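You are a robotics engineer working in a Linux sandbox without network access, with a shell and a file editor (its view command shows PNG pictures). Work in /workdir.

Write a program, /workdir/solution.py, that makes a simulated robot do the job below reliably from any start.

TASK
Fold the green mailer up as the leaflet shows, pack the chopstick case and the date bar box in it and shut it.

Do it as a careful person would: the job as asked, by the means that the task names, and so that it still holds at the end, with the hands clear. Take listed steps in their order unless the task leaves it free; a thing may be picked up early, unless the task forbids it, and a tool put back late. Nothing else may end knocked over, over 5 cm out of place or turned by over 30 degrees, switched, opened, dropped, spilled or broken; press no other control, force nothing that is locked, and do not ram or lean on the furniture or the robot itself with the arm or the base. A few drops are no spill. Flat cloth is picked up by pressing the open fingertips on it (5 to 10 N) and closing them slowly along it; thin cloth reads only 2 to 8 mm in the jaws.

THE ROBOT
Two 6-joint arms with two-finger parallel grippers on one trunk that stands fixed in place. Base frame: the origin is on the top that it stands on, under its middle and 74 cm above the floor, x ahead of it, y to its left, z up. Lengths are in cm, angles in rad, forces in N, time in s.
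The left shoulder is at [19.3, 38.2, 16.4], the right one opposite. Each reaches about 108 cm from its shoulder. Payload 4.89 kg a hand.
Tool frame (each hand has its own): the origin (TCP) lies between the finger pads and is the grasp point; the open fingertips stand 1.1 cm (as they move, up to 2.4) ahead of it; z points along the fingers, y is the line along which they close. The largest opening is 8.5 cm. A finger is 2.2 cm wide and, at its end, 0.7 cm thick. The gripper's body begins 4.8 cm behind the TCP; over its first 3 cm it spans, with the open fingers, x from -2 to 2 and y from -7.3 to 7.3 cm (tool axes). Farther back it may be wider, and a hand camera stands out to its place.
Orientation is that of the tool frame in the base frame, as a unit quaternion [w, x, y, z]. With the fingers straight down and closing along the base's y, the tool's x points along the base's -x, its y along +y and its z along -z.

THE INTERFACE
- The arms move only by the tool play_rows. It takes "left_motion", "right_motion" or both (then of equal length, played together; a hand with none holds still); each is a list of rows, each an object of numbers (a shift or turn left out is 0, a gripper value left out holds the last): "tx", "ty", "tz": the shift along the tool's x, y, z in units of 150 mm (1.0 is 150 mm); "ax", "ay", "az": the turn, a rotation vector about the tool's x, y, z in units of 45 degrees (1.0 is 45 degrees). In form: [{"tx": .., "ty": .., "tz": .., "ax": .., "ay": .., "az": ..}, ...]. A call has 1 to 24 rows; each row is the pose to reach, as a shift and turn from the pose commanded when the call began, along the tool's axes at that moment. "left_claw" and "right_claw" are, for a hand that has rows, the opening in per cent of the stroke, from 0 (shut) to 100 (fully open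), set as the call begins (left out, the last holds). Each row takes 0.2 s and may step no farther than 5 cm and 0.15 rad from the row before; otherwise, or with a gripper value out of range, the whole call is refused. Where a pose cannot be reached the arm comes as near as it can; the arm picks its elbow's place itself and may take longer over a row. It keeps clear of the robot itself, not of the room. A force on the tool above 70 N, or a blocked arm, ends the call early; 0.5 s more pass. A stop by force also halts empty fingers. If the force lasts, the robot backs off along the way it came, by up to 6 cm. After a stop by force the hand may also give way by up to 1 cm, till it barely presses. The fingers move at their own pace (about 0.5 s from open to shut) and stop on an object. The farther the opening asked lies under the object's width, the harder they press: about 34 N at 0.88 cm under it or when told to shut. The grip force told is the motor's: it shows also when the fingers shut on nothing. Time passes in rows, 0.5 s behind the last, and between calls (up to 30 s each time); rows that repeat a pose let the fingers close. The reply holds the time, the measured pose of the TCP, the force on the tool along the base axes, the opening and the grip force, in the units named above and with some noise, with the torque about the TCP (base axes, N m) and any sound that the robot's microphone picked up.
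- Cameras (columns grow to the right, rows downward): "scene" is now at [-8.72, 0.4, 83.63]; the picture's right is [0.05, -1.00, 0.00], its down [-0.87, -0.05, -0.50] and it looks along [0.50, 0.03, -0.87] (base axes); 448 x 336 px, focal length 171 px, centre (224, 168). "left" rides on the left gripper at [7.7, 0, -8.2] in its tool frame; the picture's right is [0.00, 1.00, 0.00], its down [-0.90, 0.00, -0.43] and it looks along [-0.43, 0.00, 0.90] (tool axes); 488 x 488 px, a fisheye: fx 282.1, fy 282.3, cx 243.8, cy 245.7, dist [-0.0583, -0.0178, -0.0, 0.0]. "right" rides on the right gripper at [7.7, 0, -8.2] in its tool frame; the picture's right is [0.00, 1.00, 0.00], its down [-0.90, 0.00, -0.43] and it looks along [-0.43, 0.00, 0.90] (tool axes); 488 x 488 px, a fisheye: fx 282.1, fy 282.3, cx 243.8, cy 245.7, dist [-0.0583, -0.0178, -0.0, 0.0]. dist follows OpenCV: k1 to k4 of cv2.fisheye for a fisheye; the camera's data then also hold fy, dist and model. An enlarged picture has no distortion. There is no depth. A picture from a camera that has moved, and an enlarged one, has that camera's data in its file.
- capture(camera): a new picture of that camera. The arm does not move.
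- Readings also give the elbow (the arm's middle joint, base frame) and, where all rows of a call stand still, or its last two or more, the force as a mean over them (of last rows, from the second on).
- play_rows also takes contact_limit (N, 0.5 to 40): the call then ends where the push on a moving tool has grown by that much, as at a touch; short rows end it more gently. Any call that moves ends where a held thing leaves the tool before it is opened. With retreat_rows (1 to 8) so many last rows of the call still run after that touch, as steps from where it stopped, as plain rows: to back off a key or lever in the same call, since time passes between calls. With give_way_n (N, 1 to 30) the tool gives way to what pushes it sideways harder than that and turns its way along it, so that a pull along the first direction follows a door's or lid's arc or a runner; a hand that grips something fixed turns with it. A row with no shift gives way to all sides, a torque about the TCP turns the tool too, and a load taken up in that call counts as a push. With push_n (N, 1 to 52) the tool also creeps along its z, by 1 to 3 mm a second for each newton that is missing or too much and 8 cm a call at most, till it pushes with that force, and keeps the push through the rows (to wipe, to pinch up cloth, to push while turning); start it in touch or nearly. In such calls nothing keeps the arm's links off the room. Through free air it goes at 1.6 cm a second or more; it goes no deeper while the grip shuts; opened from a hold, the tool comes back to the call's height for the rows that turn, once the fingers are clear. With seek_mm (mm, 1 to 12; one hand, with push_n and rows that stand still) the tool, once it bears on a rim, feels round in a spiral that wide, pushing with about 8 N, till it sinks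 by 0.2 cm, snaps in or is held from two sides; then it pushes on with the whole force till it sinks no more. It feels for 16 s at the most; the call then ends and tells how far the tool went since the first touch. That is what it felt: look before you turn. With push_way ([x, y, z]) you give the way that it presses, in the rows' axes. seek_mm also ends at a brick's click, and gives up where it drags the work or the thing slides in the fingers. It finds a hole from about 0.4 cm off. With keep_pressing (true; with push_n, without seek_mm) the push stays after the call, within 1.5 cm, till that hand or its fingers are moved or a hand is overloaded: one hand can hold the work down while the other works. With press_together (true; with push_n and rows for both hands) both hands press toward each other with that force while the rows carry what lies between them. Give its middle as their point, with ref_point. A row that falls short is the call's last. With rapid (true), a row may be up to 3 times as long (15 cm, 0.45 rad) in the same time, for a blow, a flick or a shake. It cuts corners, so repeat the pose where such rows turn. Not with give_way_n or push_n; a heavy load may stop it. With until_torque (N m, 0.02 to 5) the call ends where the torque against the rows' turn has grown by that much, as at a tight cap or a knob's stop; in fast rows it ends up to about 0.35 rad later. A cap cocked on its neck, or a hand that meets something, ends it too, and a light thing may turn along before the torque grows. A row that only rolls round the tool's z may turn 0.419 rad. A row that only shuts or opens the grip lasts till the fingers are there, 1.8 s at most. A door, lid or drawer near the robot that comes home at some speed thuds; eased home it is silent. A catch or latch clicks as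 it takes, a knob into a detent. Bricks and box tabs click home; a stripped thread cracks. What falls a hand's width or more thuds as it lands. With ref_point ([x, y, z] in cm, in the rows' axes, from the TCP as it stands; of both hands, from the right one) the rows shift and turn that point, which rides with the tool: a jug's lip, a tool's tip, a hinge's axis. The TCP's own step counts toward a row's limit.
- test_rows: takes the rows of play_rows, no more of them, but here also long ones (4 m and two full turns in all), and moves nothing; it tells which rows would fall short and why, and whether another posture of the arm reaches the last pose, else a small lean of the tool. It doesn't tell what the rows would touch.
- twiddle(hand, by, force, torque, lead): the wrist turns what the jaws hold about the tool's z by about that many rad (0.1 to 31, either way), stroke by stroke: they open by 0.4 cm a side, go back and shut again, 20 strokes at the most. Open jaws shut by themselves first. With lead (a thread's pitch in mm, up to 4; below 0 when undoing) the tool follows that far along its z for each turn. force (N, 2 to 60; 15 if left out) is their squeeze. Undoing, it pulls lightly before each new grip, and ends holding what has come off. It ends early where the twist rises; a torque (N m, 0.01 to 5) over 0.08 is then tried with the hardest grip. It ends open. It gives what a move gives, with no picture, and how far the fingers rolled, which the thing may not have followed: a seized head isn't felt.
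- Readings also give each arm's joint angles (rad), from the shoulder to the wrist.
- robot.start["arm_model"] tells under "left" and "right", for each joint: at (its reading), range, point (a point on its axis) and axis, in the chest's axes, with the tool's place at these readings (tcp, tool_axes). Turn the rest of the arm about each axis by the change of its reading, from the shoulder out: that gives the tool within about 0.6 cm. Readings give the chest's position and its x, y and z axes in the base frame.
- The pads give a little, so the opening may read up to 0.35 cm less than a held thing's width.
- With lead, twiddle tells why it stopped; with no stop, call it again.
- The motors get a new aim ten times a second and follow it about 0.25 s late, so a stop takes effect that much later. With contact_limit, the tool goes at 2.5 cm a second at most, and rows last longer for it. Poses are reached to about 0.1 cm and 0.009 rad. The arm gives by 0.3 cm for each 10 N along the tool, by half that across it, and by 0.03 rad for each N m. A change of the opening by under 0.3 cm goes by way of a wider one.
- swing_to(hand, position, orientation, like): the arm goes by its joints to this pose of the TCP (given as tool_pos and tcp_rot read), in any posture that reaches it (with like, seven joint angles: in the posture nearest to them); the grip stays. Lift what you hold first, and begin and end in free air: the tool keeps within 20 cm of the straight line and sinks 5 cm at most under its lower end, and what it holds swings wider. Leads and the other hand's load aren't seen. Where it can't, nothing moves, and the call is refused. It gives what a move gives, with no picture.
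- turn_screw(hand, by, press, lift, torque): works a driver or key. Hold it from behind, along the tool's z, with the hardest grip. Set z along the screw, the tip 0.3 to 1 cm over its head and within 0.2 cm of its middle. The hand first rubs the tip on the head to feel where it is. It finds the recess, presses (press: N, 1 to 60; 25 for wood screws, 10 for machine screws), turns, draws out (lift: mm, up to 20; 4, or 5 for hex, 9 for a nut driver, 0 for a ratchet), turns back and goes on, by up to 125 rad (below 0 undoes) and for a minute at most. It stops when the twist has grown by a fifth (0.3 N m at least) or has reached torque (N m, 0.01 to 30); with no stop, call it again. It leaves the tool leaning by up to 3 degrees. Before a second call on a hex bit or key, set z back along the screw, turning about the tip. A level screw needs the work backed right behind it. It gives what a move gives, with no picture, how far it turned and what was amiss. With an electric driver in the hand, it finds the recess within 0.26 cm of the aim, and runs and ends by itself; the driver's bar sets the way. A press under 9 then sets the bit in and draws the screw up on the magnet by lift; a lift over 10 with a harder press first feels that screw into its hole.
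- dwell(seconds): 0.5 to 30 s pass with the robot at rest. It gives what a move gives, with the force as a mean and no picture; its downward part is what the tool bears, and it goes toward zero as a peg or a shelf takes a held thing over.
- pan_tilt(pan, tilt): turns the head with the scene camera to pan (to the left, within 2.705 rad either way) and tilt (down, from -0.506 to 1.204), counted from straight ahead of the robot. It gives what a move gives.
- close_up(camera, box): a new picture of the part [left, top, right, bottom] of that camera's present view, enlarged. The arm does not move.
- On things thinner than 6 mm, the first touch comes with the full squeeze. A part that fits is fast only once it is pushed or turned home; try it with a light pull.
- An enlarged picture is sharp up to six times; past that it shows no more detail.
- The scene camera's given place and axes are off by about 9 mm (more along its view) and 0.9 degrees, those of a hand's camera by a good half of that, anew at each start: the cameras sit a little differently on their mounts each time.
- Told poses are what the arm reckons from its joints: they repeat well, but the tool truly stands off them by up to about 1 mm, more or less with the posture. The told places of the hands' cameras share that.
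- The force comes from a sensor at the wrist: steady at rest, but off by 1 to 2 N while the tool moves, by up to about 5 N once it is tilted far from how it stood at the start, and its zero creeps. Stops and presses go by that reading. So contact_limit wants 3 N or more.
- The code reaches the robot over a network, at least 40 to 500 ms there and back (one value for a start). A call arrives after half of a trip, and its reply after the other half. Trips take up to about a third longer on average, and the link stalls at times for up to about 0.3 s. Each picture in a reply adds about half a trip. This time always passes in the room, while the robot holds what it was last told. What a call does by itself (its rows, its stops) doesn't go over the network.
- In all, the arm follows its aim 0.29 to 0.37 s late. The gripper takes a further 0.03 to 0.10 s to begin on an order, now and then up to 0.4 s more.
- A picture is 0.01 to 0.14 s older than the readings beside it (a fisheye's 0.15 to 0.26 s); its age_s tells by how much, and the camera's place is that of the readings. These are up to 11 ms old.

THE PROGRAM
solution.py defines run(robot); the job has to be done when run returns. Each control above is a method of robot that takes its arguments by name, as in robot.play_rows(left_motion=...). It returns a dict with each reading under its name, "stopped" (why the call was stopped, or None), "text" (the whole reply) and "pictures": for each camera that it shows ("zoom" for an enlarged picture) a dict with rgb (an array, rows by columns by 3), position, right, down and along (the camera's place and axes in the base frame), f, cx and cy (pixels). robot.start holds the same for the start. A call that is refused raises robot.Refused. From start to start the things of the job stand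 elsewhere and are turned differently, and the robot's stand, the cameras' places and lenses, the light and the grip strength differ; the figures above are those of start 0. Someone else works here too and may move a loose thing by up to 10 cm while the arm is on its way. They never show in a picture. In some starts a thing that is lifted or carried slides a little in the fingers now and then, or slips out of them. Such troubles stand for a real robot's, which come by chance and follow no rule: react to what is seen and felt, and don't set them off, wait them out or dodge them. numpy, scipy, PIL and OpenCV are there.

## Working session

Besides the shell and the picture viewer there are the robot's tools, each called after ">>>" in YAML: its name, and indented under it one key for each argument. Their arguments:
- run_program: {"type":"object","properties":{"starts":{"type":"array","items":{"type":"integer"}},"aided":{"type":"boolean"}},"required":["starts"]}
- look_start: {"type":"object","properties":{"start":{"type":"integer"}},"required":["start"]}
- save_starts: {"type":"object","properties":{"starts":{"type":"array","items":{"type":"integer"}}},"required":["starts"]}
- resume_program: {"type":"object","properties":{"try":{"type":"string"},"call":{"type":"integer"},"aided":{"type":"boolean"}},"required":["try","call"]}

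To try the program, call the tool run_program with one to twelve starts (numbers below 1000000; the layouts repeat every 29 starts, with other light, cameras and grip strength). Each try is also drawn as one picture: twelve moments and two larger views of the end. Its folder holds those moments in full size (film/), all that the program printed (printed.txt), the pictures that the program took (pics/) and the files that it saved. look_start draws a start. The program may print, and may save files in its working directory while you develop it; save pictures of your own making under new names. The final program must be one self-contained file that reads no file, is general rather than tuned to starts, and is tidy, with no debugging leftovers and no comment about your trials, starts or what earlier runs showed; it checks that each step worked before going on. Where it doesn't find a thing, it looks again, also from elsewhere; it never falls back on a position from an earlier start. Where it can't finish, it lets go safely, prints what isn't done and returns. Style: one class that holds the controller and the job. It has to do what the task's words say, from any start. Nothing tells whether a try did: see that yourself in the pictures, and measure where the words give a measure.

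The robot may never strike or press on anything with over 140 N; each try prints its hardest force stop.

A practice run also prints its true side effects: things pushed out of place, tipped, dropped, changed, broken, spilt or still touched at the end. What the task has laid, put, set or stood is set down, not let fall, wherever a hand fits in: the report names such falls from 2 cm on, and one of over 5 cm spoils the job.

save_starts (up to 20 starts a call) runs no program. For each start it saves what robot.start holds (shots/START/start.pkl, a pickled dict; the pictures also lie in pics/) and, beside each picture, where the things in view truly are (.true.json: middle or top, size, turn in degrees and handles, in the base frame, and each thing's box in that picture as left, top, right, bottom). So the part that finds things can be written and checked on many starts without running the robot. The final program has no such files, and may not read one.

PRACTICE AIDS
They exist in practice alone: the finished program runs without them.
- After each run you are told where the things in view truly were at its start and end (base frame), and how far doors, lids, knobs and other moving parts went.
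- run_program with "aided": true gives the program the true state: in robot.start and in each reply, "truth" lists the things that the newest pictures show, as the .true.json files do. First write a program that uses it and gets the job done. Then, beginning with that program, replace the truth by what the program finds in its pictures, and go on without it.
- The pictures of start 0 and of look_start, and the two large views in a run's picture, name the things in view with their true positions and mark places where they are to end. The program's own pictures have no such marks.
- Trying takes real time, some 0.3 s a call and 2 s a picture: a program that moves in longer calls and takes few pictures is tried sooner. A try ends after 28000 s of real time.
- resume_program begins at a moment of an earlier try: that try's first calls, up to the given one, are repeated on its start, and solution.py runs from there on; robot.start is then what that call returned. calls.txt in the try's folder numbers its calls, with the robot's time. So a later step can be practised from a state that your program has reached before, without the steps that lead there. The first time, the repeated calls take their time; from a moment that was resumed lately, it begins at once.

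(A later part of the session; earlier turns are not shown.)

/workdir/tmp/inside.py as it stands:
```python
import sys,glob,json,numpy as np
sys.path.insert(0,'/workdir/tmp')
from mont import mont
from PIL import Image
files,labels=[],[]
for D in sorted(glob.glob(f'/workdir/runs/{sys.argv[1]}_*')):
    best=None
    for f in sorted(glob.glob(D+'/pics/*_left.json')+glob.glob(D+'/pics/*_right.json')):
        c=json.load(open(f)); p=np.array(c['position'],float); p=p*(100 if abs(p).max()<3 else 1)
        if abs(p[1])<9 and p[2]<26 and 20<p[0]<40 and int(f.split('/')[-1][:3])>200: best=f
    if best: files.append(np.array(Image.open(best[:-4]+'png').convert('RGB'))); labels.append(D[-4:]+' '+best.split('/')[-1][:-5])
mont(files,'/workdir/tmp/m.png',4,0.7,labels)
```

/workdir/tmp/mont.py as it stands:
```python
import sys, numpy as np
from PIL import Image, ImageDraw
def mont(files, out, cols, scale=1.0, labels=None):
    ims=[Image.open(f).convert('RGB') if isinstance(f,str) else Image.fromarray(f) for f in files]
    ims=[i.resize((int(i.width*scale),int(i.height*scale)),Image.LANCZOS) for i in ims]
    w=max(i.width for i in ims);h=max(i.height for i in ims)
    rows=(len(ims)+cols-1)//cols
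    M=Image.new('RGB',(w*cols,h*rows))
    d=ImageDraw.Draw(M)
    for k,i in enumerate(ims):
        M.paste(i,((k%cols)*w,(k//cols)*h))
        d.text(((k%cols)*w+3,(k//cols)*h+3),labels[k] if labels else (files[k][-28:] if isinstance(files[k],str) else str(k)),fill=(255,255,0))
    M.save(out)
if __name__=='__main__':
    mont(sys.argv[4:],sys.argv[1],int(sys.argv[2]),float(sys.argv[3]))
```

>>> run_program:
  starts: [2039,2040,2050,2031,2035,2047,2048,2051,2057,2043,2037,2054]

```text
start 2039: the program ran to its end; ended at 747 s after 412 calls; force stops 0; side effects: none; picture: runs/068_start2039/film.png
truly, at the start (base frame, cm): green mailer middle [24.8, 11.2, 0.2], turned 94.0 degrees; chopstick case middle [8.2, -22.8, 1.0], turned -163.0 degrees; green mailer inside top [24.5, 11.2, 0.3], turned 94.0 degrees; date bar box middle [26.0, 46.2, 1.0], turned 144.0 degrees; green mailer left front ear middle [35.4, -0.9, 0.2], turned to -0.0 degrees (shut 90.0, open 0.0); green mailer front wall middle [34.5, 11.9, 0.2], turned to 0.0 degrees (shut 90.0, open 0.0); green mailer left outer wall middle [25.9, -2.5, 0.2], turned to 0.0 degrees (shut 90.0, open 0.0); green mailer left wall top middle [26.2, -6.1, 0.2], turned to 0.0 degrees (shut 90.0, open 0.0); green mailer left inner wall middle [26.4, -9.8, 0.2], turned to 0.0 degrees (shut 90.0, open 0.0); green mailer right front ear middle [33.5, 24.7, 0.2], turned to -0.0 degrees (shut 90.0, open 0.0); green mailer left back ear middle [16.2, -2.4, 0.2], turned to 0.0 degrees (shut 90.0, open 0.0); green mailer back wall middle [15.1, 10.5, 0.2], turned to -0.0 degrees (shut 90.0, open 0.0); green mailer right outer wall middle [23.8, 24.9, 0.2], turned to 0.0 degrees (shut 90.0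, open 0.0); orange lipstick middle [15.0, 127.0, 3.2], turned 90.0 degrees; green mailer right wall top middle [23.5, 28.5, 0.2], turned to 0.0 degrees (shut 90.0, open 0.0); green mailer right back ear middle [14.3, 23.3, 0.2], turned to 0.0 degrees (shut 90.0, open 0.0)
truly, at the end (base frame, cm): green mailer right wall top middle [30.9, 10.4, 6.8], turned to 91.2 degrees (shut 90.0, open 0.0); green mailer left wall top middle [29.3, -9.6, 6.8], turned to 91.0 degrees (shut 90.0, open 0.0); green mailer right outer wall middle [30.9, 10.8, 3.5], turned to 89.6 degrees (shut 90.0, open 0.0); green mailer right lid wing middle [30.7, 9.7, 4.1], turned to 88.1 degrees (shut 90.0, open 0.0); green mailer right inner wall middle [30.8, 10.1, 3.5], turned to 89.2 degrees (shut 90.0, open 0.0); green mailer left outer wall middle [29.2, -9.9, 3.5], turned to 89.6 degrees (shut 90.0, open 0.0); green mailer left lid wing middle [29.2, -8.8, 4.1], turned to 88.1 degrees (shut 90.0, open 0.0); green mailer left inner wall middle [29.3, -9.2, 3.5], turned to 89.4 degrees (shut 90.0, open 0.0); green mailer lid middle [29.9, 0.4, 6.6], turned to 92.1 degrees (shut 90.0, open 0.0); green mailer front wall middle [36.6, -0.1, 3.5], turned to 86.7 degrees (shut 90.0, open 0.0); green mailer tuck flap middle [36.1, -0.1, 3.4], turned to 87.4 degrees (shut 90.0, open 0.0); green mailer back wall middle [23.7, 0.9, 3.5], turned to 90.0 degrees (shut 90.0, open 0.0)
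truly, parts that move: green mailer left front ear turns from 90 (shut) to 0 (open) degrees: -0 at the start, -10.7 to 159.9 on the way, 89.8 at the end; green mailer front wall turns from 90 (shut) to 0 (open) degrees: 0 at the start, 0 to 140.1 on the way, 86.7 at the end; green mailer left outer wall turns from 90 (shut) to 0 (open) degrees: 0 at the start, -0.1 to 90.5 on the way, 89.6 at the end; green mailer left wall top turns from 90 (shut) to 0 (open) degrees: 0 at the start, -0.2 to 96.8 on the way, 91 at the end; green mailer left inner wall turns from 90 (shut) to 0 (open) degrees: 0 at the start, 0 to 154.2 on the way, 89.4 at the end; green mailer right front ear turns from 90 (shut) to 0 (open) degrees: -0 at the start, -10.7 to 159.5 on the way, 89.5 at the end; green mailer left back ear turns from 90 (shut) to 0 (open) degrees: 0 at the start, 0 to 150.2 on the way, 89.6 at the end; green mailer back wall turns from 90 (shut) to 0 (open) degrees: -0 at the start, -0 to 125.3 on the way, 90 at the end

start 2040: the program ran to its end; ended at 781 s after 427 calls; force stops 0; side effects: none; picture: runs/068_start2040/film.png
truly, at the start (base frame, cm): green mailer middle [22.9, 7.7, 0.2], turned 82.0 degrees; chopstick case middle [6.3, -20.8, 1.0], turned -78.0 degrees; green mailer inside top [22.5, 7.7, 0.3], turned 82.0 degrees; date bar box middle [24.0, 44.3, 1.0], turned 54.0 degrees; green mailer front wall middle [32.6, 6.3, 0.2], turned to 0.0 degrees (shut 90.0, open 0.0); green mailer left front ear middle [30.6, -6.4, 0.2], turned to -0.0 degrees (shut 90.0, open 0.0); green mailer right front ear middle [34.3, 19.0, 0.2], turned to -0.0 degrees (shut 90.0, open 0.0); green mailer left outer wall middle [21.0,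 -5.9, 0.2], turned to 0.0 degrees (shut 90.0, open 0.0); green mailer right outer wall middle [24.9, 21.2, 0.2], turned to 0.0 degrees (shut 90.0, open 0.0); green mailer left wall top middle [20.5, -9.5, 0.2], turned to 0.0 degrees (shut 90.0, open 0.0); green mailer right wall top middle [25.4, 24.9, 0.2], turned to 0.0 degrees (shut 90.0, open 0.0); green mailer left inner wall middle [20.0, -13.1, 0.2], turned to 0.0 degrees (shut 90.0, open 0.0); green mailer right inner wall middle [25.9, 28.5, 0.2], turned to 0.0 degrees (shut 90.0, open 0.0); green mailer back wall middle [13.3, 9.1, 0.2], turned to -0.0 degrees (shut 90.0, open 0.0)
truly, at the end (base frame, cm): green mailer right wall top middle [30.8, 10.1, 6.8], turned to 91.1 degrees (shut 90.0, open 0.0); green mailer left wall top middle [29.8, -9.9, 6.8], turned to 91.2 degrees (shut 90.0, open 0.0); green mailer right outer wall middle [30.9, 10.4, 3.5], turned to 89.6 degrees (shut 90.0, open 0.0); green mailer right lid wing middle [30.6, 9.3, 4.1], turned to 88.1 degrees (shut 90.0, open 0.0); green mailer right inner wall middle [30.8, 9.7, 3.5], turned to 89.3 degrees (shut 90.0, open 0.0); green mailer left outer wall middle [29.7, -10.3, 3.5], turned to 89.6 degrees (shut 90.0, open 0.0); green mailer left lid wing middle [29.6, -9.2, 4.1], turned to 88.1 degrees (shut 90.0, open 0.0); green mailer left inner wall middle [29.8, -9.6, 3.5], turned to 89.2 degrees (shut 90.0, open 0.0); green mailer lid middle [30.1, 0.1, 6.6], turned to 92.5 degrees (shut 90.0, open 0.0); green mailer front wall middle [36.7, -0.3, 3.5], turned to 89.2 degrees (shut 90.0, open 0.0); green mailer tuck flap middle [36.3, -0.3, 3.4], turned to 87.0 degrees (shut 90.0, open 0.0); green mailer back wall middle [23.9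, 0.4, 3.5], turned to 89.6 degrees (shut 90.0, open 0.0)
truly, parts that move: green mailer front wall turns from 90 (shut) to 0 (open) degrees: 0 at the start, 0 to 139.6 on the way, 89.2 at the end; green mailer left front ear turns from 90 (shut) to 0 (open) degrees: -0 at the start, -9.5 to 158.9 on the way, 89.6 at the end; green mailer right front ear turns from 90 (shut) to 0 (open) degrees: -0 at the start, -9.5 to 159.3 on the way, 89.6 at the end; green mailer left outer wall turns from 90 (shut) to 0 (open) degrees: 0 at the start, -0.1 to 90.4 on the way, 89.6 at the end; green mailer right outer wall turns from 90 (shut) to 0 (open) degrees: 0 at the start, -0.1 to 90.5 on the way, 89.6 at the end; green mailer left wall top turns from 90 (shut) to 0 (open) degrees: 0 at the start, -0.3 to 97 on the way, 91.2 at the end; green mailer right wall top turns from 90 (shut) to 0 (open) degrees: 0 at the start, -0.1 to 96.9 on the way, 91.1 at the end; green mailer left inner wall turns from 90 (shut) to 0 (open) degrees: 0 at the start, 0 to 154.2 on the way, 89.2 at the end

start 2050: the program ran to its end; ended at 763 s after 429 calls; force stops 0; side effects: none; picture: runs/068_start2050/film.png
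truly, at the start (base frame, cm): green mailer middle [23.8, 7.0, 0.2], turned 107.0 degrees; chopstick case middle [1.2, -23.1, 1.0], turned -142.0 degrees; green mailer inside top [23.4, 6.9, 0.3], turned 107.0 degrees; date bar box middle [20.3, 39.0, 1.0], turned 98.0 degrees; green mailer left front ear middle [36.7, -2.5, 0.2], turned to -0.0 degrees (shut 90.0, open 0.0); green mailer front wall middle [33.1, 9.8, 0.2], turned to 0.0 degrees (shut 90.0, open 0.0); green mailer left outer wall middle [27.8, -6.1, 0.2], turned to 0.0 degrees (shut 90.0, open 0.0); green mailer left wall top middle [28.9, -9.6, 0.2], turned to 0.0 degrees (shut 90.0, open 0.0); green mailer left inner wall middle [29.9, -13.1, 0.2], turned to 0.0 degrees (shut 90.0, open 0.0); green mailer right front ear middle [29.3, 22.1, 0.2], turned to -0.0 degrees (shut 90.0, open 0.0); green mailer left back ear middle [18.3, -8.1, 0.2], turned to 0.0 degrees (shut 90.0, open 0.0); green mailer right outer wall middle [19.8, 20.1, 0.2], turned to 0.0 degrees (shut 90.0, open 0.0); green mailer back wall middle [14.5, 4.2, 0.2], turned to -0.0 degrees (shut 90.0, open 0.0)
truly, at the end (base frame, cm): green mailer right wall top middle [32.7, 10.1, 6.9], turned to 89.4 degrees (shut 90.0, open 0.0); green mailer left wall top middle [30.9, -9.9, 6.9], turned to 89.6 degrees (shut 90.0, open 0.0); green mailer left front ear middle [34.5, -10.2, 3.4], turned to 89.6 degrees (shut 90.0, open 0.0); green mailer right outer wall middle [32.8, 10.4, 3.5], turned to 89.6 degrees (shut 90.0, open 0.0); green mailer right lid wing middle [32.3, 9.4, 4.1], turned to 88.1 degrees (shut 90.0, open 0.0); green mailer right inner wall middle [32.7, 9.7, 3.6], turned to 91.0 degrees (shut 90.0, open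 0.0); green mailer left outer wall middle [30.9, -10.2, 3.5], turned to 89.6 degrees (shut 90.0, open 0.0); green mailer left lid wing middle [30.6, -9.1, 4.1], turned to 88.1 degrees (shut 90.0, open 0.0); green mailer left inner wall middle [30.9, -9.6, 3.6], turned to 90.8 degrees (shut 90.0, open 0.0); green mailer lid middle [31.4, 0.1, 6.6], turned to 94.2 degrees (shut 90.0, open 0.0); green mailer front wall middle [38.2, -0.5, 3.5], turned to 89.4 degrees (shut 90.0, open 0.0); green mailer tuck flap middle [37.8, -0.5, 3.4], turned to 85.1 degrees (shut 90.0, open 0.0); green mailer back wall middle [25.3, 0.7, 3.5], turned to 87.9 degrees (shut 90.0, open 0.0)
truly, parts that move: green mailer left front ear turns from 90 (shut) to 0 (open) degrees: -0 at the start, -12.3 to 160.4 on the way, 89.6 at the end; green mailer front wall turns from 90 (shut) to 0 (open) degrees: 0 at the start, 0 to 140.9 on the way, 89.4 at the end; green mailer left outer wall turns from 90 (shut) to 0 (open) degrees: 0 at the start, -0.1 to 90.4 on the way, 89.6 at the end; green mailer left wall top turns from 90 (shut) to 0 (open) degrees: 0 at the start, -0.2 to 95.1 on the way, 89.6 at the end; green mailer left inner wall turns from 90 (shut) to 0 (open) degrees: 0 at the start, 0 to 154.2 on the way, 90.8 at the end; green mailer right front ear turns from 90 (shut) to 0 (open) degrees: -0 at the start, -12.3 to 159.4 on the way, 89.5 at the end; green mailer left back ear turns from 90 (shut) to 0 (open) degrees: 0 at the start, 0 to 149.4 on the way, 89.6 at the end; green mailer right outer wall turns from 90 (shut) to 0 (open) degrees: 0 at the start, -0.1 to 90.4 on the way, 89.6 at the end

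start 2031: the program ran to its end; ended at 749 s after 391 calls; force stops 0; side effects: none; picture: runs/068_start2031/film.png
truly, at the start (base frame, cm): green mailer middle [22.7, -14.8, 0.2], turned 110.0 degrees; chopstick case middle [30.6, -46.6, 1.0], turned 152.0 degrees; green mailer inside top [22.3, -14.9, 0.3], turned 110.0 degrees; date bar box middle [5.6, 18.8, 1.0], turned 151.0 degrees; green mailer front wall middle [31.8, -11.5, 0.2], turned to 0.0 degrees (shut 90.0, open 0.0); green mailer left front ear middle [36.1, -23.6, 0.2], turned to -0.0 degrees (shut 90.0, open 0.0); green mailer right front ear middle [27.4, 0.6, 0.2], turned to -0.0 degrees (shut 90.0, open 0.0); green mailer left outer wall middle [27.4, -27.7, 0.2], turned to 0.0 degrees (shut 90.0, open 0.0); green mailer left wall top middle [28.6, -31.1, 0.2], turned to 0.0 degrees (shut 90.0, open 0.0); green mailer right outer wall middle [18.0, -1.9, 0.2], turned to 0.0 degrees (shut 90.0, open 0.0); green mailer left inner wall middle [29.8, -34.5, 0.2], turned to 0.0 degrees (shut 90.0, open 0.0); green mailer right wall top middle [16.8, 1.6, 0.2], turned to 0.0 degrees (shut 90.0, open 0.0)
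truly, at the end (base frame, cm): green mailer right wall top middle [31.9, 10.1, 6.9], turned to 90.0 degrees (shut 90.0, open 0.0); green mailer left wall top middle [30.5, -9.9, 6.9], turned to 90.1 degrees (shut 90.0, open 0.0); green mailer right outer wall middle [31.9, 10.4, 3.5], turned to 89.6 degrees (shut 90.0, open 0.0); green mailer right lid wing middle [31.4, 9.4, 4.1], turned to 88.1 degrees (shut 90.0, open 0.0); green mailer right inner wall middle [31.9, 9.7, 3.6], turned to 90.4 degrees (shut 90.0, open 0.0); green mailer left outer wall middle [30.4, -10.2, 3.5], turned to 89.6 degrees (shut 90.0, open 0.0); green mailer left lid wing middle [30.1, -9.1, 4.1], turned to 88.1 degrees (shut 90.0, open 0.0); green mailer left inner wall middle [30.5, -9.6, 3.6], turned to 90.3 degrees (shut 90.0, open 0.0); green mailer lid middle [30.8, 0.1, 6.6], turned to 94.4 degrees (shut 90.0, open 0.0); green mailer front wall middle [37.6, -0.4, 3.5], turned to 89.6 degrees (shut 90.0, open 0.0); green mailer tuck flap middle [37.1, -0.4, 3.4], turned to 84.9 degrees (shut 90.0, open 0.0); green mailer back wall middle [24.7, 0.6, 3.5], turned to 87.7 degrees (shut 90.0, open 0.0)
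truly, parts that move: green mailer front wall turns from 90 (shut) to 0 (open) degrees: 0 at the start, 0 to 139.8 on the way, 89.6 at the end; green mailer left front ear turns from 90 (shut) to 0 (open) degrees: -0 at the start, -10.1 to 159.1 on the way, 89.5 at the end; green mailer right front ear turns from 90 (shut) to 0 (open) degrees: -0 at the start, -10.1 to 160.4 on the way, 89.5 at the end; green mailer left outer wall turns from 90 (shut) to 0 (open) degrees: 0 at the start, -0.1 to 90.4 on the way, 89.6 at the end; green mailer left wall top turns from 90 (shut) to 0 (open) degrees: 0 at the start, -0.2 to 95.1 on the way, 90.1 at the end; green mailer right outer wall turns from 90 (shut) to 0 (open) degrees: 0 at the start, -0.1 to 90.5 on the way, 89.6 at the end; green mailer left inner wall turns from 90 (shut) to 0 (open) degrees: 0 at the start, 0 to 154.2 on the way, 90.3 at the end; green mailer right wall top turns from 90 (shut) to 0 (open) degrees: 0 at the start, -0.1 to 95.1 on the way, 90 at the end

start 2035: the program ran to its end; ended at 754 s after 408 calls; force stops 0; side effects: none; picture: runs/068_start2035/film.png
truly, at the start (base frame, cm): green mailer middle [26.4, -10.4, 0.2], turned 99.0 degrees; chopstick case middle [20.2, -43.5, 1.0], turned -30.0 degrees; green mailer inside top [26.0, -10.5, 0.3], turned 99.0 degrees; date bar box middle [16.0, 25.9, 1.0], turned 117.0 degrees; green mailer right front ear middle [33.9, 3.8, 0.2], turned to -0.0 degrees (shut 90.0, open 0.0); green mailer front wall middle [36.0, -8.9, 0.2], turned to 0.0 degrees (shut 90.0, open 0.0); green mailer right outer wall middle [24.2, 3.1, 0.2], turned to 0.0 degrees (shut 90.0, open 0.0); green mailer left front ear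 middle [37.8, -21.6, 0.2], turned to -0.0 degrees (shut 90.0, open 0.0); green mailer right wall top middle [23.7, 6.8, 0.2], turned to 0.0 degrees (shut 90.0, open 0.0); green mailer right inner wall middle [23.1, 10.4, 0.2], turned to 0.0 degrees (shut 90.0, open 0.0); green mailer left outer wall middle [28.5, -23.9, 0.2], turned to 0.0 degrees (shut 90.0, open 0.0); green mailer right back ear middle [14.9, 0.8, 0.2], turned to 0.0 degrees (shut 90.0, open 0.0); mug middle [-22.5, -62.0, 4.8], turned 78.0 degrees; green mailer back wall middle [16.7, -11.9, 0.2], turned to -0.0 degrees (shut 90.0, open 0.0); green mailer left wall top middle [29.0, -27.6, 0.2], turned to 0.0 degrees (shut 90.0, open 0.0); green mailer left inner wall middle [29.6, -31.2, 0.2], turned to 0.0 degrees (shut 90.0, open 0.0)
truly, at the end (base frame, cm): green mailer right wall top middle [32.3, 10.1, 6.8], turned to 91.7 degrees (shut 90.0, open 0.0); green mailer left wall top middle [31.5, -9.9, 6.8], turned to 91.3 degrees (shut 90.0, open 0.0); green mailer right outer wall middle [32.3, 10.4, 3.5], turned to 89.6 degrees (shut 90.0, open 0.0); green mailer right lid wing middle [32.1, 9.3, 4.1], turned to 88.1 degrees (shut 90.0, open 0.0); green mailer right inner wall middle [32.3, 9.8, 3.5], turned to 88.7 degrees (shut 90.0, open 0.0); green mailer left outer wall middle [31.5, -10.3, 3.5], turned to 89.6 degrees (shut 90.0, open 0.0); green mailer left lid wing middle [31.3, -9.2, 4.1], turned to 88.1 degrees (shut 90.0, open 0.0); green mailer left inner wall middle [31.5, -9.6, 3.5], turned to 89.1 degrees (shut 90.0, open 0.0); green mailer lid middle [31.7, 0.1, 6.6], turned to 92.1 degrees (shut 90.0, open 0.0); green mailer front wall middle [38.4, -0.2, 3.5], turned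 to 87.9 degrees (shut 90.0, open 0.0); green mailer tuck flap middle [38.0, -0.2, 3.4], turned to 87.4 degrees (shut 90.0, open 0.0); green mailer back wall middle [25.5, 0.3, 3.5], turned to 90.0 degrees (shut 90.0, open 0.0)
truly, parts that move: green mailer right front ear turns from 90 (shut) to 0 (open) degrees: -0 at the start, -11 to 158.1 on the way, 89.5 at the end; green mailer front wall turns from 90 (shut) to 0 (open) degrees: 0 at the start, 0 to 140.3 on the way, 87.9 at the end; green mailer right outer wall turns from 90 (shut) to 0 (open) degrees: 0 at the start, -0.1 to 90.5 on the way, 89.6 at the end; green mailer left front ear turns from 90 (shut) to 0 (open) degrees: -0 at the start, -11 to 159.5 on the way, 89.5 at the end; green mailer right wall top turns from 90 (shut) to 0 (open) degrees: 0 at the start, 0 to 96.8 on the way, 91.7 at the end; green mailer right inner wall turns from 90 (shut) to 0 (open) degrees: 0 at the start, 0 to 154.2 on the way, 88.7 at the end; green mailer left outer wall turns from 90 (shut) to 0 (open) degrees: 0 at the start, -0.1 to 90.4 on the way, 89.6 at the end; green mailer right back ear turns from 90 (shut) to 0 (open) degrees: 0 at the start, 0 to 150.9 on the way, 89.6 at the end

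start 2047: the program ran to its end; ended at 877 s after 453 calls; force stops 0; side effects: none; picture: runs/068_start2047/film.png
truly, at the start (base frame, cm): green mailer middle [28.4, -8.7, 0.2], turned 64.0 degrees; chopstick case middle [18.8, -42.3, 1.0], turned 93.0 degrees; green mailer inside top [28.0, -8.5, 0.3], turned 64.0 degrees; date bar box middle [3.2, 21.0, 1.0], turned -24.0 degrees; green mailer right front ear middle [42.6, -1.3, 0.2], turned to -0.0 degrees (shut 90.0, open 0.0); green mailer right outer wall middle [34.3, 3.7, 0.2], turned to 0.0 degrees (shut 90.0, open 0.0); green mailer front wall middle [37.1, -12.9, 0.2], turned to 0.0 degrees (shut 90.0, open 0.0); green mailer right wall top middle [36.0, 7.0, 0.2], turned to 0.0 degrees (shut 90.0, open 0.0); green mailer right inner wall middle [37.5, 10.2, 0.2], turned to 0.0 degrees (shut 90.0, open 0.0); green mailer right back ear middle [25.3, 7.1, 0.2], turned to 0.0 degrees (shut 90.0, open 0.0); green mailer back wall middle [19.6, -4.4, 0.2], turned to -0.0 degrees (shut 90.0, open 0.0); green mailer left front ear middle [31.4, -24.5, 0.2], turned to -0.0 degrees (shut 90.0, open 0.0); green mailer left outer wall middle [22.4, -21.0, 0.2], turned to 0.0 degrees (shut 90.0, open 0.0); green mailer right lid wing middle [16.0, 10.4, 0.2], turned to 0.0 degrees (shut 90.0, open 0.0); green mailer left wall top middle [20.8, -24.3, 0.2], turned to 0.0 degrees (shut 90.0, open 0.0); green mailer left back ear middle [14.1, -16.0, 0.2], turned to 0.0 degrees (shut 90.0, open 0.0)
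truly, at the end (base frame, cm): green mailer right wall top middle [36.5, 10.4, 6.8], turned to 91.2 degrees (shut 90.0, open 0.0); green mailer left wall top middle [34.6, -9.5, 6.8], turned to 91.2 degrees (shut 90.0, open 0.0); green mailer right outer wall middle [36.6, 10.8, 3.5], turned to 89.6 degrees (shut 90.0, open 0.0); green mailer right lid wing middle [36.4, 9.7, 4.1], turned to 88.1 degrees (shut 90.0, open 0.0); green mailer right inner wall middle [36.5, 10.1, 3.5], turned to 89.2 degrees (shut 90.0, open 0.0); green mailer left outer wall middle [34.5, -9.8, 3.5], turned to 89.6 degrees (shut 90.0, open 0.0); green mailer left lid wing middle [34.6, -8.8, 4.1], turned to 88.1 degrees (shut 90.0, open 0.0); green mailer left inner wall middle [34.6, -9.2, 3.5], turned to 89.2 degrees (shut 90.0, open 0.0); green mailer lid middle [35.5, 0.5, 6.6], turned to 91.5 degrees (shut 90.0, open 0.0); green mailer front wall middle [42.1, -0.2, 3.5], turned to 86.5 degrees (shut 90.0, open 0.0); green mailer tuck flap middle [41.7, -0.1, 3.4], turned to 88.0 degrees (shut 90.0, open 0.0); green mailer back wall middle [29.2, 1.1, 3.5], turned to 90.7 degrees (shut 90.0, open 0.0)
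truly, parts that move: green mailer right front ear turns from 90 (shut) to 0 (open) degrees: -0 at the start, -10.7 to 158.7 on the way, 89.5 at the end; green mailer right outer wall turns from 90 (shut) to 0 (open) degrees: 0 at the start, 0 to 90.5 on the way, 89.6 at the end; green mailer front wall turns from 90 (shut) to 0 (open) degrees: 0 at the start, 0 to 140.1 on the way, 86.5 at the end; green mailer right wall top turns from 90 (shut) to 0 (open) degrees: 0 at the start, 0 to 96.8 on the way, 91.2 at the end; green mailer right inner wall turns from 90 (shut) to 0 (open) degrees: 0 at the start, 0 to 154.2 on the way, 89.2 at the end; green mailer right back ear turns from 90 (shut) to 0 (open) degrees: 0 at the start, 0 to 159.6 on the way, 89.6 at the end; green mailer back wall turns from 90 (shut) to 0 (open) degrees: -0 at the start, -0 to 125.8 on the way, 90.7 at the end; green mailer left front ear turns from 90 (shut) to 0 (open) degrees: -0 at the start, -10.7 to 158.4 on the way, 89.5 at the end

start 2048: the program ran to its end; ended at 824 s after 415 calls; force stops 0; side effects: none; picture: runs/068_start2048/film.png
truly, at the start (base frame, cm): green mailer middle [28.6, -6.3, 0.2], turned 125.0 degrees; chopstick case middle [33.9, -60.1, 1.0], turned 35.0 degrees; green mailer inside top [28.2, -6.5, 0.3], turned 125.0 degrees; date bar box middle [14.2, 24.2, 1.0], turned 177.0 degrees; green mailer left front ear middle [43.8, -11.4, 0.2], turned to -0.0 degrees (shut 90.0, open 0.0); green mailer front wall middle [36.6, -0.7, 0.2], turned to 0.0 degrees (shut 90.0, open 0.0); green mailer left outer wall middle [36.4, -17.5, 0.2], turned to 0.0 degrees (shut 90.0, open 0.0); green mailer left wall top middle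 [38.5, -20.6, 0.2], turned to 0.0 degrees (shut 90.0, open 0.0); green mailer right front ear middle [29.1, 9.8, 0.2], turned to -0.0 degrees (shut 90.0, open 0.0); green mailer left inner wall middle [40.6, -23.5, 0.2], turned to 0.0 degrees (shut 90.0, open 0.0); green mailer right outer wall middle [20.8, 5.0, 0.2], turned to 0.0 degrees (shut 90.0, open 0.0); green mailer left back ear middle [28.0, -22.3, 0.2], turned to 0.0 degrees (shut 90.0, open 0.0); green mailer back wall middle [20.6, -11.9, 0.2], turned to -0.0 degrees (shut 90.0, open 0.0); green mailer right wall top middle [18.7, 8.0, 0.2], turned to 0.0 degrees (shut 90.0, open 0.0); green mailer right inner wall middle [16.6, 11.0, 0.2], turned to 0.0 degrees (shut 90.0, open 0.0); green mailer right back ear middle [13.3, -1.2, 0.2], turned to 0.0 degrees (shut 90.0, open 0.0)
truly, at the end (base frame, cm): green mailer right wall top middle [36.0, 10.1, 6.8], turned to 91.2 degrees (shut 90.0, open 0.0); green mailer left wall top middle [35.4, -9.9, 6.8], turned to 91.4 degrees (shut 90.0, open 0.0); green mailer right outer wall middle [36.0, 10.4, 3.5], turned to 89.6 degrees (shut 90.0, open 0.0); green mailer right lid wing middle [35.8, 9.4, 4.1], turned to 88.1 degrees (shut 90.0, open 0.0); green mailer right inner wall middle [36.0, 9.8, 3.5], turned to 89.1 degrees (shut 90.0, open 0.0); green mailer left outer wall middle [35.4, -10.3, 3.5], turned to 89.6 degrees (shut 90.0, open 0.0); green mailer left lid wing middle [35.2, -9.2, 4.1], turned to 88.1 degrees (shut 90.0, open 0.0); green mailer left inner wall middle [35.4, -9.6, 3.5], turned to 89.0 degrees (shut 90.0, open 0.0); green mailer lid middle [35.5, 0.1, 6.6], turned to 92.6 degrees (shut 90.0, open 0.0); green mailer front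 wall middle [42.2, -0.1, 3.5], turned to 89.0 degrees (shut 90.0, open 0.0); green mailer tuck flap middle [41.8, -0.1, 3.4], turned to 86.8 degrees (shut 90.0, open 0.0); green mailer back wall middle [29.3, 0.3, 3.5], turned to 89.5 degrees (shut 90.0, open 0.0)
truly, parts that move: green mailer left front ear turns from 90 (shut) to 0 (open) degrees: -0 at the start, -11.5 to 158.7 on the way, 89.5 at the end; green mailer front wall turns from 90 (shut) to 0 (open) degrees: 0 at the start, 0 to 140.5 on the way, 89 at the end; green mailer left outer wall turns from 90 (shut) to 0 (open) degrees: 0 at the start, -0.1 to 90.5 on the way, 89.6 at the end; green mailer left wall top turns from 90 (shut) to 0 (open) degrees: 0 at the start, 0 to 96.7 on the way, 91.4 at the end; green mailer right front ear turns from 90 (shut) to 0 (open) degrees: -0 at the start, -11.5 to 158.4 on the way, 89.5 at the end; green mailer left inner wall turns from 90 (shut) to 0 (open) degrees: 0 at the start, 0 to 154.2 on the way, 89 at the end; green mailer right outer wall turns from 90 (shut) to 0 (open) degrees: 0 at the start, -0.1 to 90.5 on the way, 89.6 at the end; green mailer left back ear turns from 90 (shut) to 0 (open) degrees: 0 at the start, 0 to 150.5 on the way, 89.6 at the end

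start 2051: the program ran to its end; ended at 780 s after 409 calls; force stops 0; side effects: none; picture: runs/068_start2051/film.png
truly, at the start (base frame, cm): green mailer middle [26.3, 6.7, 0.2], turned 76.0 degrees; chopstick case middle [3.9, -20.8, 1.0], turned -32.0 degrees; green mailer inside top [25.9, 6.8, 0.3], turned 76.0 degrees; date bar box middle [24.3, 36.4, 1.0], turned -160.0 degrees; green mailer front wall middle [35.7, 4.3, 0.2], turned to 0.0 degrees (shut 90.0, open 0.0); green mailer left front ear middle [32.4, -8.2, 0.2], turned to -0.0 degrees (shut 90.0, open 0.0); green mailer right front ear middle [38.7, 16.8, 0.2], turned to -0.0 degrees (shut 90.0, open 0.0)
truly, at the end (base frame, cm): green mailer right wall top middle [33.4, 10.3, 6.8], turned to 91.6 degrees (shut 90.0, open 0.0); green mailer left wall top middle [32.0, -9.7, 6.8], turned to 91.4 degrees (shut 90.0, open 0.0); green mailer right outer wall middle [33.4, 10.7, 3.5], turned to 89.6 degrees (shut 90.0, open 0.0); green mailer right lid wing middle [33.2, 9.6, 4.1], turned to 88.1 degrees (shut 90.0, open 0.0); green mailer right inner wall middle [33.4, 10.0, 3.5], turned to 88.7 degrees (shut 90.0, open 0.0); green mailer left outer wall middle [32.0, -10.0, 3.5], turned to 89.6 degrees (shut 90.0, open 0.0); green mailer left lid wing middle [31.9, -8.9, 4.1], turned to 88.1 degrees (shut 90.0, open 0.0); green mailer left inner wall middle [32.0, -9.3, 3.5], turned to 88.9 degrees (shut 90.0, open 0.0); green mailer lid middle [32.6, 0.3, 6.6], turned to 91.7 degrees (shut 90.0, open 0.0); green mailer front wall middle [39.3, -0.1, 3.5], turned to 86.8 degrees (shut 90.0, open 0.0); green mailer tuck flap middle [38.8, -0.1, 3.4], turned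 to 87.8 degrees (shut 90.0, open 0.0); green mailer back wall middle [26.3, 0.8, 3.5], turned to 90.4 degrees (shut 90.0, open 0.0)
truly, parts that move: green mailer front wall turns from 90 (shut) to 0 (open) degrees: 0 at the start, 0 to 140 on the way, 86.8 at the end; green mailer left front ear turns from 90 (shut) to 0 (open) degrees: -0 at the start, -10.4 to 158.5 on the way, 89.5 at the end; green mailer right front ear turns from 90 (shut) to 0 (open) degrees: -0 at the start, -10.4 to 158.1 on the way, 89.6 at the end; green mailer right inner wall turns from 90 (shut) to 0 (open) degrees: 0 at the start, 0 to 154.2 on the way, 88.7 at the end; green mailer right wall top turns from 90 (shut) to 0 (open) degrees: 0 at the start, 0 to 96.8 on the way, 91.6 at the end; green mailer right outer wall turns from 90 (shut) to 0 (open) degrees: 0 at the start, 0 to 90.5 on the way, 89.6 at the end; green mailer right back ear turns from 90 (shut) to 0 (open) degrees: 0 at the start, 0 to 159 on the way, 89.6 at the end; green mailer left inner wall turns from 90 (shut) to 0 (open) degrees: 0 at the start, 0 to 154.2 on the way, 88.9 at the end
Starting a step again: the chopstick case has slipped out of the jaws

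start 2057: the program ran to its end; ended at 779 s after 417 calls; force stops 0; side effects: none; picture: runs/068_start2057/film.png
truly, at the start (base frame, cm): green mailer middle [28.6, -5.1, 0.2], turned 67.0 degrees; chopstick case middle [28.5, -36.7, 1.0], turned 162.0 degrees; green mailer inside top [28.2, -5.0, 0.3], turned 67.0 degrees; date bar box middle [1.4, 19.9, 1.0], turned 26.0 degrees; green mailer right front ear middle [42.5, 2.9, 0.2], turned to -0.0 degrees (shut 90.0, open 0.0); green mailer right inner wall middle [36.8, 14.2, 0.2], turned to 0.0 degrees (shut 90.0, open 0.0); green mailer right wall top middle [35.4, 10.9, 0.2], turned to 0.0 degrees (shut 90.0, open 0.0); green mailer front wall middle [37.5, -8.9, 0.2], turned to 0.0 degrees (shut 90.0, open 0.0); green mailer right outer wall middle [34.0, 7.5, 0.2], turned to 0.0 degrees (shut 90.0, open 0.0)
truly, at the end (base frame, cm): green mailer right wall top middle [37.2, 10.3, 6.9], turned to 90.0 degrees (shut 90.0, open 0.0); green mailer left wall top middle [35.7, -9.7, 6.9], turned to 90.1 degrees (shut 90.0, open 0.0); green mailer right outer wall middle [37.2, 10.6, 3.5], turned to 89.6 degrees (shut 90.0, open 0.0); green mailer right lid wing middle [36.7, 9.6, 4.1], turned to 88.1 degrees (shut 90.0, open 0.0); green mailer right inner wall middle [37.2, 10.0, 3.6], turned to 90.4 degrees (shut 90.0, open 0.0); green mailer left outer wall middle [35.6, -10.0, 3.5], turned to 89.6 degrees (shut 90.0, open 0.0); green mailer left lid wing middle [35.3, -8.9, 4.1], turned to 88.1 degrees (shut 90.0, open 0.0); green mailer left inner wall middle [35.7, -9.4, 3.6], turned to 90.3 degrees (shut 90.0, open 0.0); green mailer lid middle [36.0, 0.3, 6.6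], turned to 94.6 degrees (shut 90.0, open 0.0); green mailer front wall middle [42.9, -0.2, 3.5], turned to 89.4 degrees (shut 90.0, open 0.0); green mailer tuck flap middle [42.4, -0.1, 3.4], turned to 84.7 degrees (shut 90.0, open 0.0); green mailer back wall middle [29.9, 0.8, 3.5], turned to 87.5 degrees (shut 90.0, open 0.0)
truly, parts that move: green mailer right front ear turns from 90 (shut) to 0 (open) degrees: -0 at the start, -10.1 to 159.3 on the way, 89.9 at the end; green mailer right inner wall turns from 90 (shut) to 0 (open) degrees: 0 at the start, 0 to 154.2 on the way, 90.4 at the end; green mailer right wall top turns from 90 (shut) to 0 (open) degrees: 0 at the start, 0 to 95.5 on the way, 90 at the end; green mailer front wall turns from 90 (shut) to 0 (open) degrees: 0 at the start, 0 to 139.8 on the way, 89.4 at the end; green mailer right outer wall turns from 90 (shut) to 0 (open) degrees: 0 at the start, -0.1 to 90.5 on the way, 89.6 at the end; green mailer left front ear turns from 90 (shut) to 0 (open) degrees: -0 at the start, -10.1 to 158.4 on the way, 89.6 at the end; green mailer left wall top turns from 90 (shut) to 0 (open) degrees: 0 at the start, -0.2 to 95.5 on the way, 90.1 at the end; green mailer left inner wall turns from 90 (shut) to 0 (open) degrees: 0 at the start, 0 to 154.2 on the way, 90.3 at the end

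start 2043: the program ran to its end; ended at 746 s after 416 calls; force stops 0; side effects: none; picture: runs/068_start2043/film.png
truly, at the start (base frame, cm): green mailer middle [26.2, 4.2, 0.2], turned 107.0 degrees; chopstick case middle [20.8, -36.7, 1.0], turned 30.0 degrees; green mailer inside top [25.8, 4.1, 0.3], turned 107.0 degrees; date bar box middle [4.8, 26.1, 1.0], turned 28.0 degrees
truly, at the end (base frame, cm): green mailer right wall top middle [34.8, 10.0, 6.9], turned to 89.6 degrees (shut 90.0, open 0.0); green mailer left wall top middle [33.9, -10.0, 6.9], turned to 89.6 degrees (shut 90.0, open 0.0); green mailer right outer wall middle [34.9, 10.3, 3.5], turned to 89.6 degrees (shut 90.0, open 0.0); green mailer right lid wing middle [34.5, 9.3, 4.1], turned to 88.1 degrees (shut 90.0, open 0.0); green mailer right inner wall middle [34.8, 9.7, 3.6], turned to 90.8 degrees (shut 90.0, open 0.0); green mailer left outer wall middle [33.9, -10.3, 3.5], turned to 89.6 degrees (shut 90.0, open 0.0); green mailer left lid wing middle [33.6, -9.3, 4.1], turned to 88.1 degrees (shut 90.0, open 0.0); green mailer left inner wall middle [33.9, -9.7, 3.6], turned to 90.7 degrees (shut 90.0, open 0.0); green mailer lid middle [34.0, 0.0, 6.6], turned to 93.6 degrees (shut 90.0, open 0.0); green mailer front wall middle [40.8, -0.3, 3.5], turned to 89.8 degrees (shut 90.0, open 0.0); green mailer tuck flap middle [40.3, -0.3, 3.4], turned to 85.8 degrees (shut 90.0, open 0.0); green mailer back wall middle [27.9, 0.3, 3.5], turned to 88.5 degrees (shut 90.0, open 0.0)
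truly, parts that move: green mailer right front ear turns from 90 (shut) to 0 (open) degrees: -0 at the start, -9.4 to 159.8 on the way, 89.5 at the end; green mailer left inner wall turns from 90 (shut) to 0 (open) degrees: 0 at the start, 0 to 154.2 on the way, 90.7 at the end; green mailer left wall top turns from 90 (shut) to 0 (open) degrees: 0 at the start, -0.1 to 94.9 on the way, 89.6 at the end; green mailer right inner wall turns from 90 (shut) to 0 (open) degrees: 0 at the start, 0 to 154.1 on the way, 90.8 at the end; green mailer right wall top turns from 90 (shut) to 0 (open) degrees: 0 at the start, -0.1 to 94.9 on the way, 89.6 at the end; green mailer right outer wall turns from 90 (shut) to 0 (open) degrees: 0 at the start, -0.1 to 90.5 on the way, 89.6 at the end; green mailer front wall turns from 90 (shut) to 0 (open) degrees: 0 at the start, 0 to 139.5 on the way, 89.8 at the end; green mailer left outer wall turns from 90 (shut) to 0 (open) degrees: 0 at the start, -0.1 to 90.5 on the way, 89.6 at the end

start 2037: the program ran to its end; ended at 795 s after 421 calls; force stops 0; side effects: none; picture: runs/068_start2037/film.png
truly, at the start (base frame, cm): green mailer middle [21.1, -7.8, 0.2], turned 55.0 degrees; chopstick case middle [27.0, -36.6, 1.0], turned 98.0 degrees; green mailer inside top [20.7, -7.6, 0.3], turned 55.0 degrees; date bar box middle [1.9, 28.1, 1.0], turned 3.0 degrees
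truly, at the end (base frame, cm): green mailer right wall top middle [31.8, 10.4, 6.8], turned to 91.4 degrees (shut 90.0, open 0.0); green mailer left wall top middle [30.5, -9.6, 6.8], turned to 91.2 degrees (shut 90.0, open 0.0); green mailer right outer wall middle [31.9, 10.7, 3.5], turned to 89.6 degrees (shut 90.0, open 0.0); green mailer right lid wing middle [31.6, 9.7, 4.1], turned to 88.1 degrees (shut 90.0, open 0.0); green mailer right inner wall middle [31.8, 10.1, 3.5], turned to 89.0 degrees (shut 90.0, open 0.0); green mailer left outer wall middle [30.5, -9.9, 3.5], turned to 89.6 degrees (shut 90.0, open 0.0); green mailer left lid wing middle [30.3, -8.9, 4.1], turned to 88.1 degrees (shut 90.0, open 0.0); green mailer left inner wall middle [30.5, -9.3, 3.5], turned to 89.2 degrees (shut 90.0, open 0.0); green mailer lid middle [30.9, 0.4, 6.6], turned to 92.7 degrees (shut 90.0, open 0.0); green mailer front wall middle [37.7, -0.1, 3.5], turned to 86.7 degrees (shut 90.0, open 0.0); green mailer tuck flap middle [37.2, 0.0, 3.4], turned to 86.7 degrees (shut 90.0, open 0.0); green mailer back wall middle [24.7, 0.8, 3.5], turned to 89.5 degrees (shut 90.0, open 0.0)
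truly, parts that move: green mailer front wall turns from 90 (shut) to 0 (open) degrees: 0 at the start, 0 to 139.9 on the way, 86.7 at the end; green mailer left front ear turns from 90 (shut) to 0 (open) degrees: -0 at the start, -10.4 to 160.9 on the way, 89.7 at the end; green mailer right inner wall turns from 90 (shut) to 0 (open) degrees: 0 at the start, 0 to 154.2 on the way, 89 at the end; green mailer right wall top turns from 90 (shut) to 0 (open) degrees: 0 at the start, 0 to 97 on the way, 91.4 at the end; green mailer right front ear turns from 90 (shut) to 0 (open) degrees: -0 at the start, -10.4 to 160.8 on the way, 89.5 at the end; green mailer right outer wall turns from 90 (shut) to 0 (open) degrees: 0 at the start, -0.1 to 90.4 on the way, 89.6 at the end; green mailer right back ear turns from 90 (shut) to 0 (open) degrees: 0 at the start, 0 to 150.2 on the way, 89.6 at the end; green mailer left outer wall turns from 90 (shut) to 0 (open) degrees: 0 at the start, -0.1 to 90.4 on the way, 89.6 at the end

start 2054: the program ran to its end; ended at 797 s after 425 calls; force stops 0; side effects: none; picture: runs/068_start2054/film.png
truly, at the start (base frame, cm): green mailer middle [24.5, 3.3, 0.2], turned 106.0 degrees; chopstick case middle [18.0, -32.3, 1.0], turned -108.0 degrees; green mailer inside top [24.1, 3.2, 0.3], turned 106.0 degrees; date bar box middle [22.3, 44.1, 1.0], turned 2.0 degrees; green mailer left front ear middle [37.3, -6.3, 0.2], turned to -0.0 degrees (shut 90.0, open 0.0); green mailer left inner wall middle [30.4, -16.9, 0.2], turned to 0.0 degrees (shut 90.0, open 0.0); green mailer left wall top middle [29.4, -13.4, 0.2], turned to 0.0 degrees (shut 90.0, open 0.0); green mailer left outer wall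 middle [28.3, -9.9, 0.2], turned to 0.0 degrees (shut 90.0, open 0.0); green mailer front wall middle [33.8, 6.0, 0.2], turned to 0.0 degrees (shut 90.0, open 0.0); orange lipstick middle [15.0, 117.0, 3.2], turned 90.0 degrees; green mailer left back ear middle [18.9, -11.8, 0.2], turned to 0.0 degrees (shut 90.0, open 0.0)
truly, at the end (base frame, cm): green mailer right wall top middle [32.1, 10.1, 6.8], turned to 91.5 degrees (shut 90.0, open 0.0); green mailer left wall top middle [30.9, -9.9, 6.8], turned to 91.5 degrees (shut 90.0, open 0.0); green mailer right outer wall middle [32.1, 10.4, 3.5], turned to 89.6 degrees (shut 90.0, open 0.0); green mailer right lid wing middle [32.0, 9.4, 4.1], turned to 88.1 degrees (shut 90.0, open 0.0); green mailer right inner wall middle [32.1, 9.8, 3.5], turned to 88.9 degrees (shut 90.0, open 0.0); green mailer left outer wall middle [30.8, -10.2, 3.5], turned to 89.6 degrees (shut 90.0, open 0.0); green mailer left lid wing middle [30.8, -9.1, 4.1], turned to 88.1 degrees (shut 90.0, open 0.0); green mailer left inner wall middle [30.9, -9.6, 3.5], turned to 88.8 degrees (shut 90.0, open 0.0); green mailer lid middle [31.4, 0.1, 6.6], turned to 91.4 degrees (shut 90.0, open 0.0); green mailer front wall middle [38.0, -0.3, 3.5], turned to 88.4 degrees (shut 90.0, open 0.0); green mailer tuck flap middle [37.6, -0.3, 3.4], turned to 88.1 degrees (shut 90.0, open 0.0); green mailer back wall middle [25.2, 0.5, 3.5], turned to 90.7 degrees (shut 90.0, open 0.0)
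truly, parts that move: green mailer left front ear turns from 90 (shut) to 0 (open) degrees: -0 at the start, -10.1 to 158.4 on the way, 89.5 at the end; green mailer left inner wall turns from 90 (shut) to 0 (open) degrees: 0 at the start, 0 to 154.2 on the way, 88.8 at the end; green mailer left wall top turns from 90 (shut) to 0 (open) degrees: 0 at the start, 0 to 96.8 on the way, 91.5 at the end; green mailer left outer wall turns from 90 (shut) to 0 (open) degrees: 0 at the start, 0 to 90.5 on the way, 89.6 at the end; green mailer front wall turns from 90 (shut) to 0 (open) degrees: 0 at the start, 0 to 139.8 on the way, 88.4 at the end; green mailer left back ear turns from 90 (shut) to 0 (open) degrees: 0 at the start, 0 to 158.2 on the way, 89.6 at the end; green mailer right front ear turns from 90 (shut) to 0 (open) degrees: -0 at the start, -10.1 to 160.2 on the way, 89.5 at the end; green mailer right inner wall turns from 90 (shut) to 0 (open) degrees: 0 at the start, 0 to 154.2 on the way, 88.9 at the end
```

```bash
cd /workdir && cmp solution.py tmp/final_068.py && echo same && ls runs | grep 068 && python3 tmp/inside.py 068 && wc -l solution.py
```

```text
same
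068_start2031
068_start2035
068_start2037
068_start2039
068_start2040
068_start2043
068_start2047
068_start2048
068_start2050
068_start2051
068_start2054
068_start2057
1362 solution.py
```

```bash
cd /workdir && cat tmp/mont.py && cat tmp/inside.py
```

```text
import sys, numpy as np
from PIL import Image, ImageDraw
def mont(files, out, cols, scale=1.0, labels=None):
    ims=[Image.open(f).convert('RGB') if isinstance(f,str) else Image.fromarray(f) for f in files]
    ims=[i.resize((int(i.width*scale),int(i.height*scale)),Image.LANCZOS) for i in ims]
    w=max(i.width for i in ims);h=max(i.height for i in ims)
    rows=(len(ims)+cols-1)//cols
    M=Image.new('RGB',(w*cols,h*rows))
    d=ImageDraw.Draw(M)
    for k,i in enumerate(ims):
        M.paste(i,((k%cols)*w,(k//cols)*h))
        d.text(((k%cols)*w+3,(k//cols)*h+3),labels[k] if labels else (files[k][-28:] if isinstance(files[k],str) else str(k)),fill=(255,255,0))
    M.save(out)
if __name__=='__main__':
    mont(sys.argv[4:],sys.argv[1],int(sys.argv[2]),float(sys.argv[3]))
import sys,glob,json,numpy as np
sys.path.insert(0,'/workdir/tmp')
from mont import mont
from PIL import Image
files,labels=[],[]
for D in sorted(glob.glob(f'/workdir/runs/{sys.argv[1]}_*')):
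    best=None
    for f in sorted(glob.glob(D+'/pics/*_left.json')+glob.glob(D+'/pics/*_right.json')):
        c=json.load(open(f)); p=np.array(c['position'],float); p=p*(100 if abs(p).max()<3 else 1)
        if abs(p[1])<9 and p[2]<26 and 20<p[0]<40 and int(f.split('/')[-1][:3])>200: best=f
    if best: files.append(np.array(Image.open(best[:-4]+'png').convert('RGB'))); labels.append(D[-4:]+' '+best.split('/')[-1][:-5])
mont(files,'/workdir/tmp/m.png',4,0.7,labels)
```

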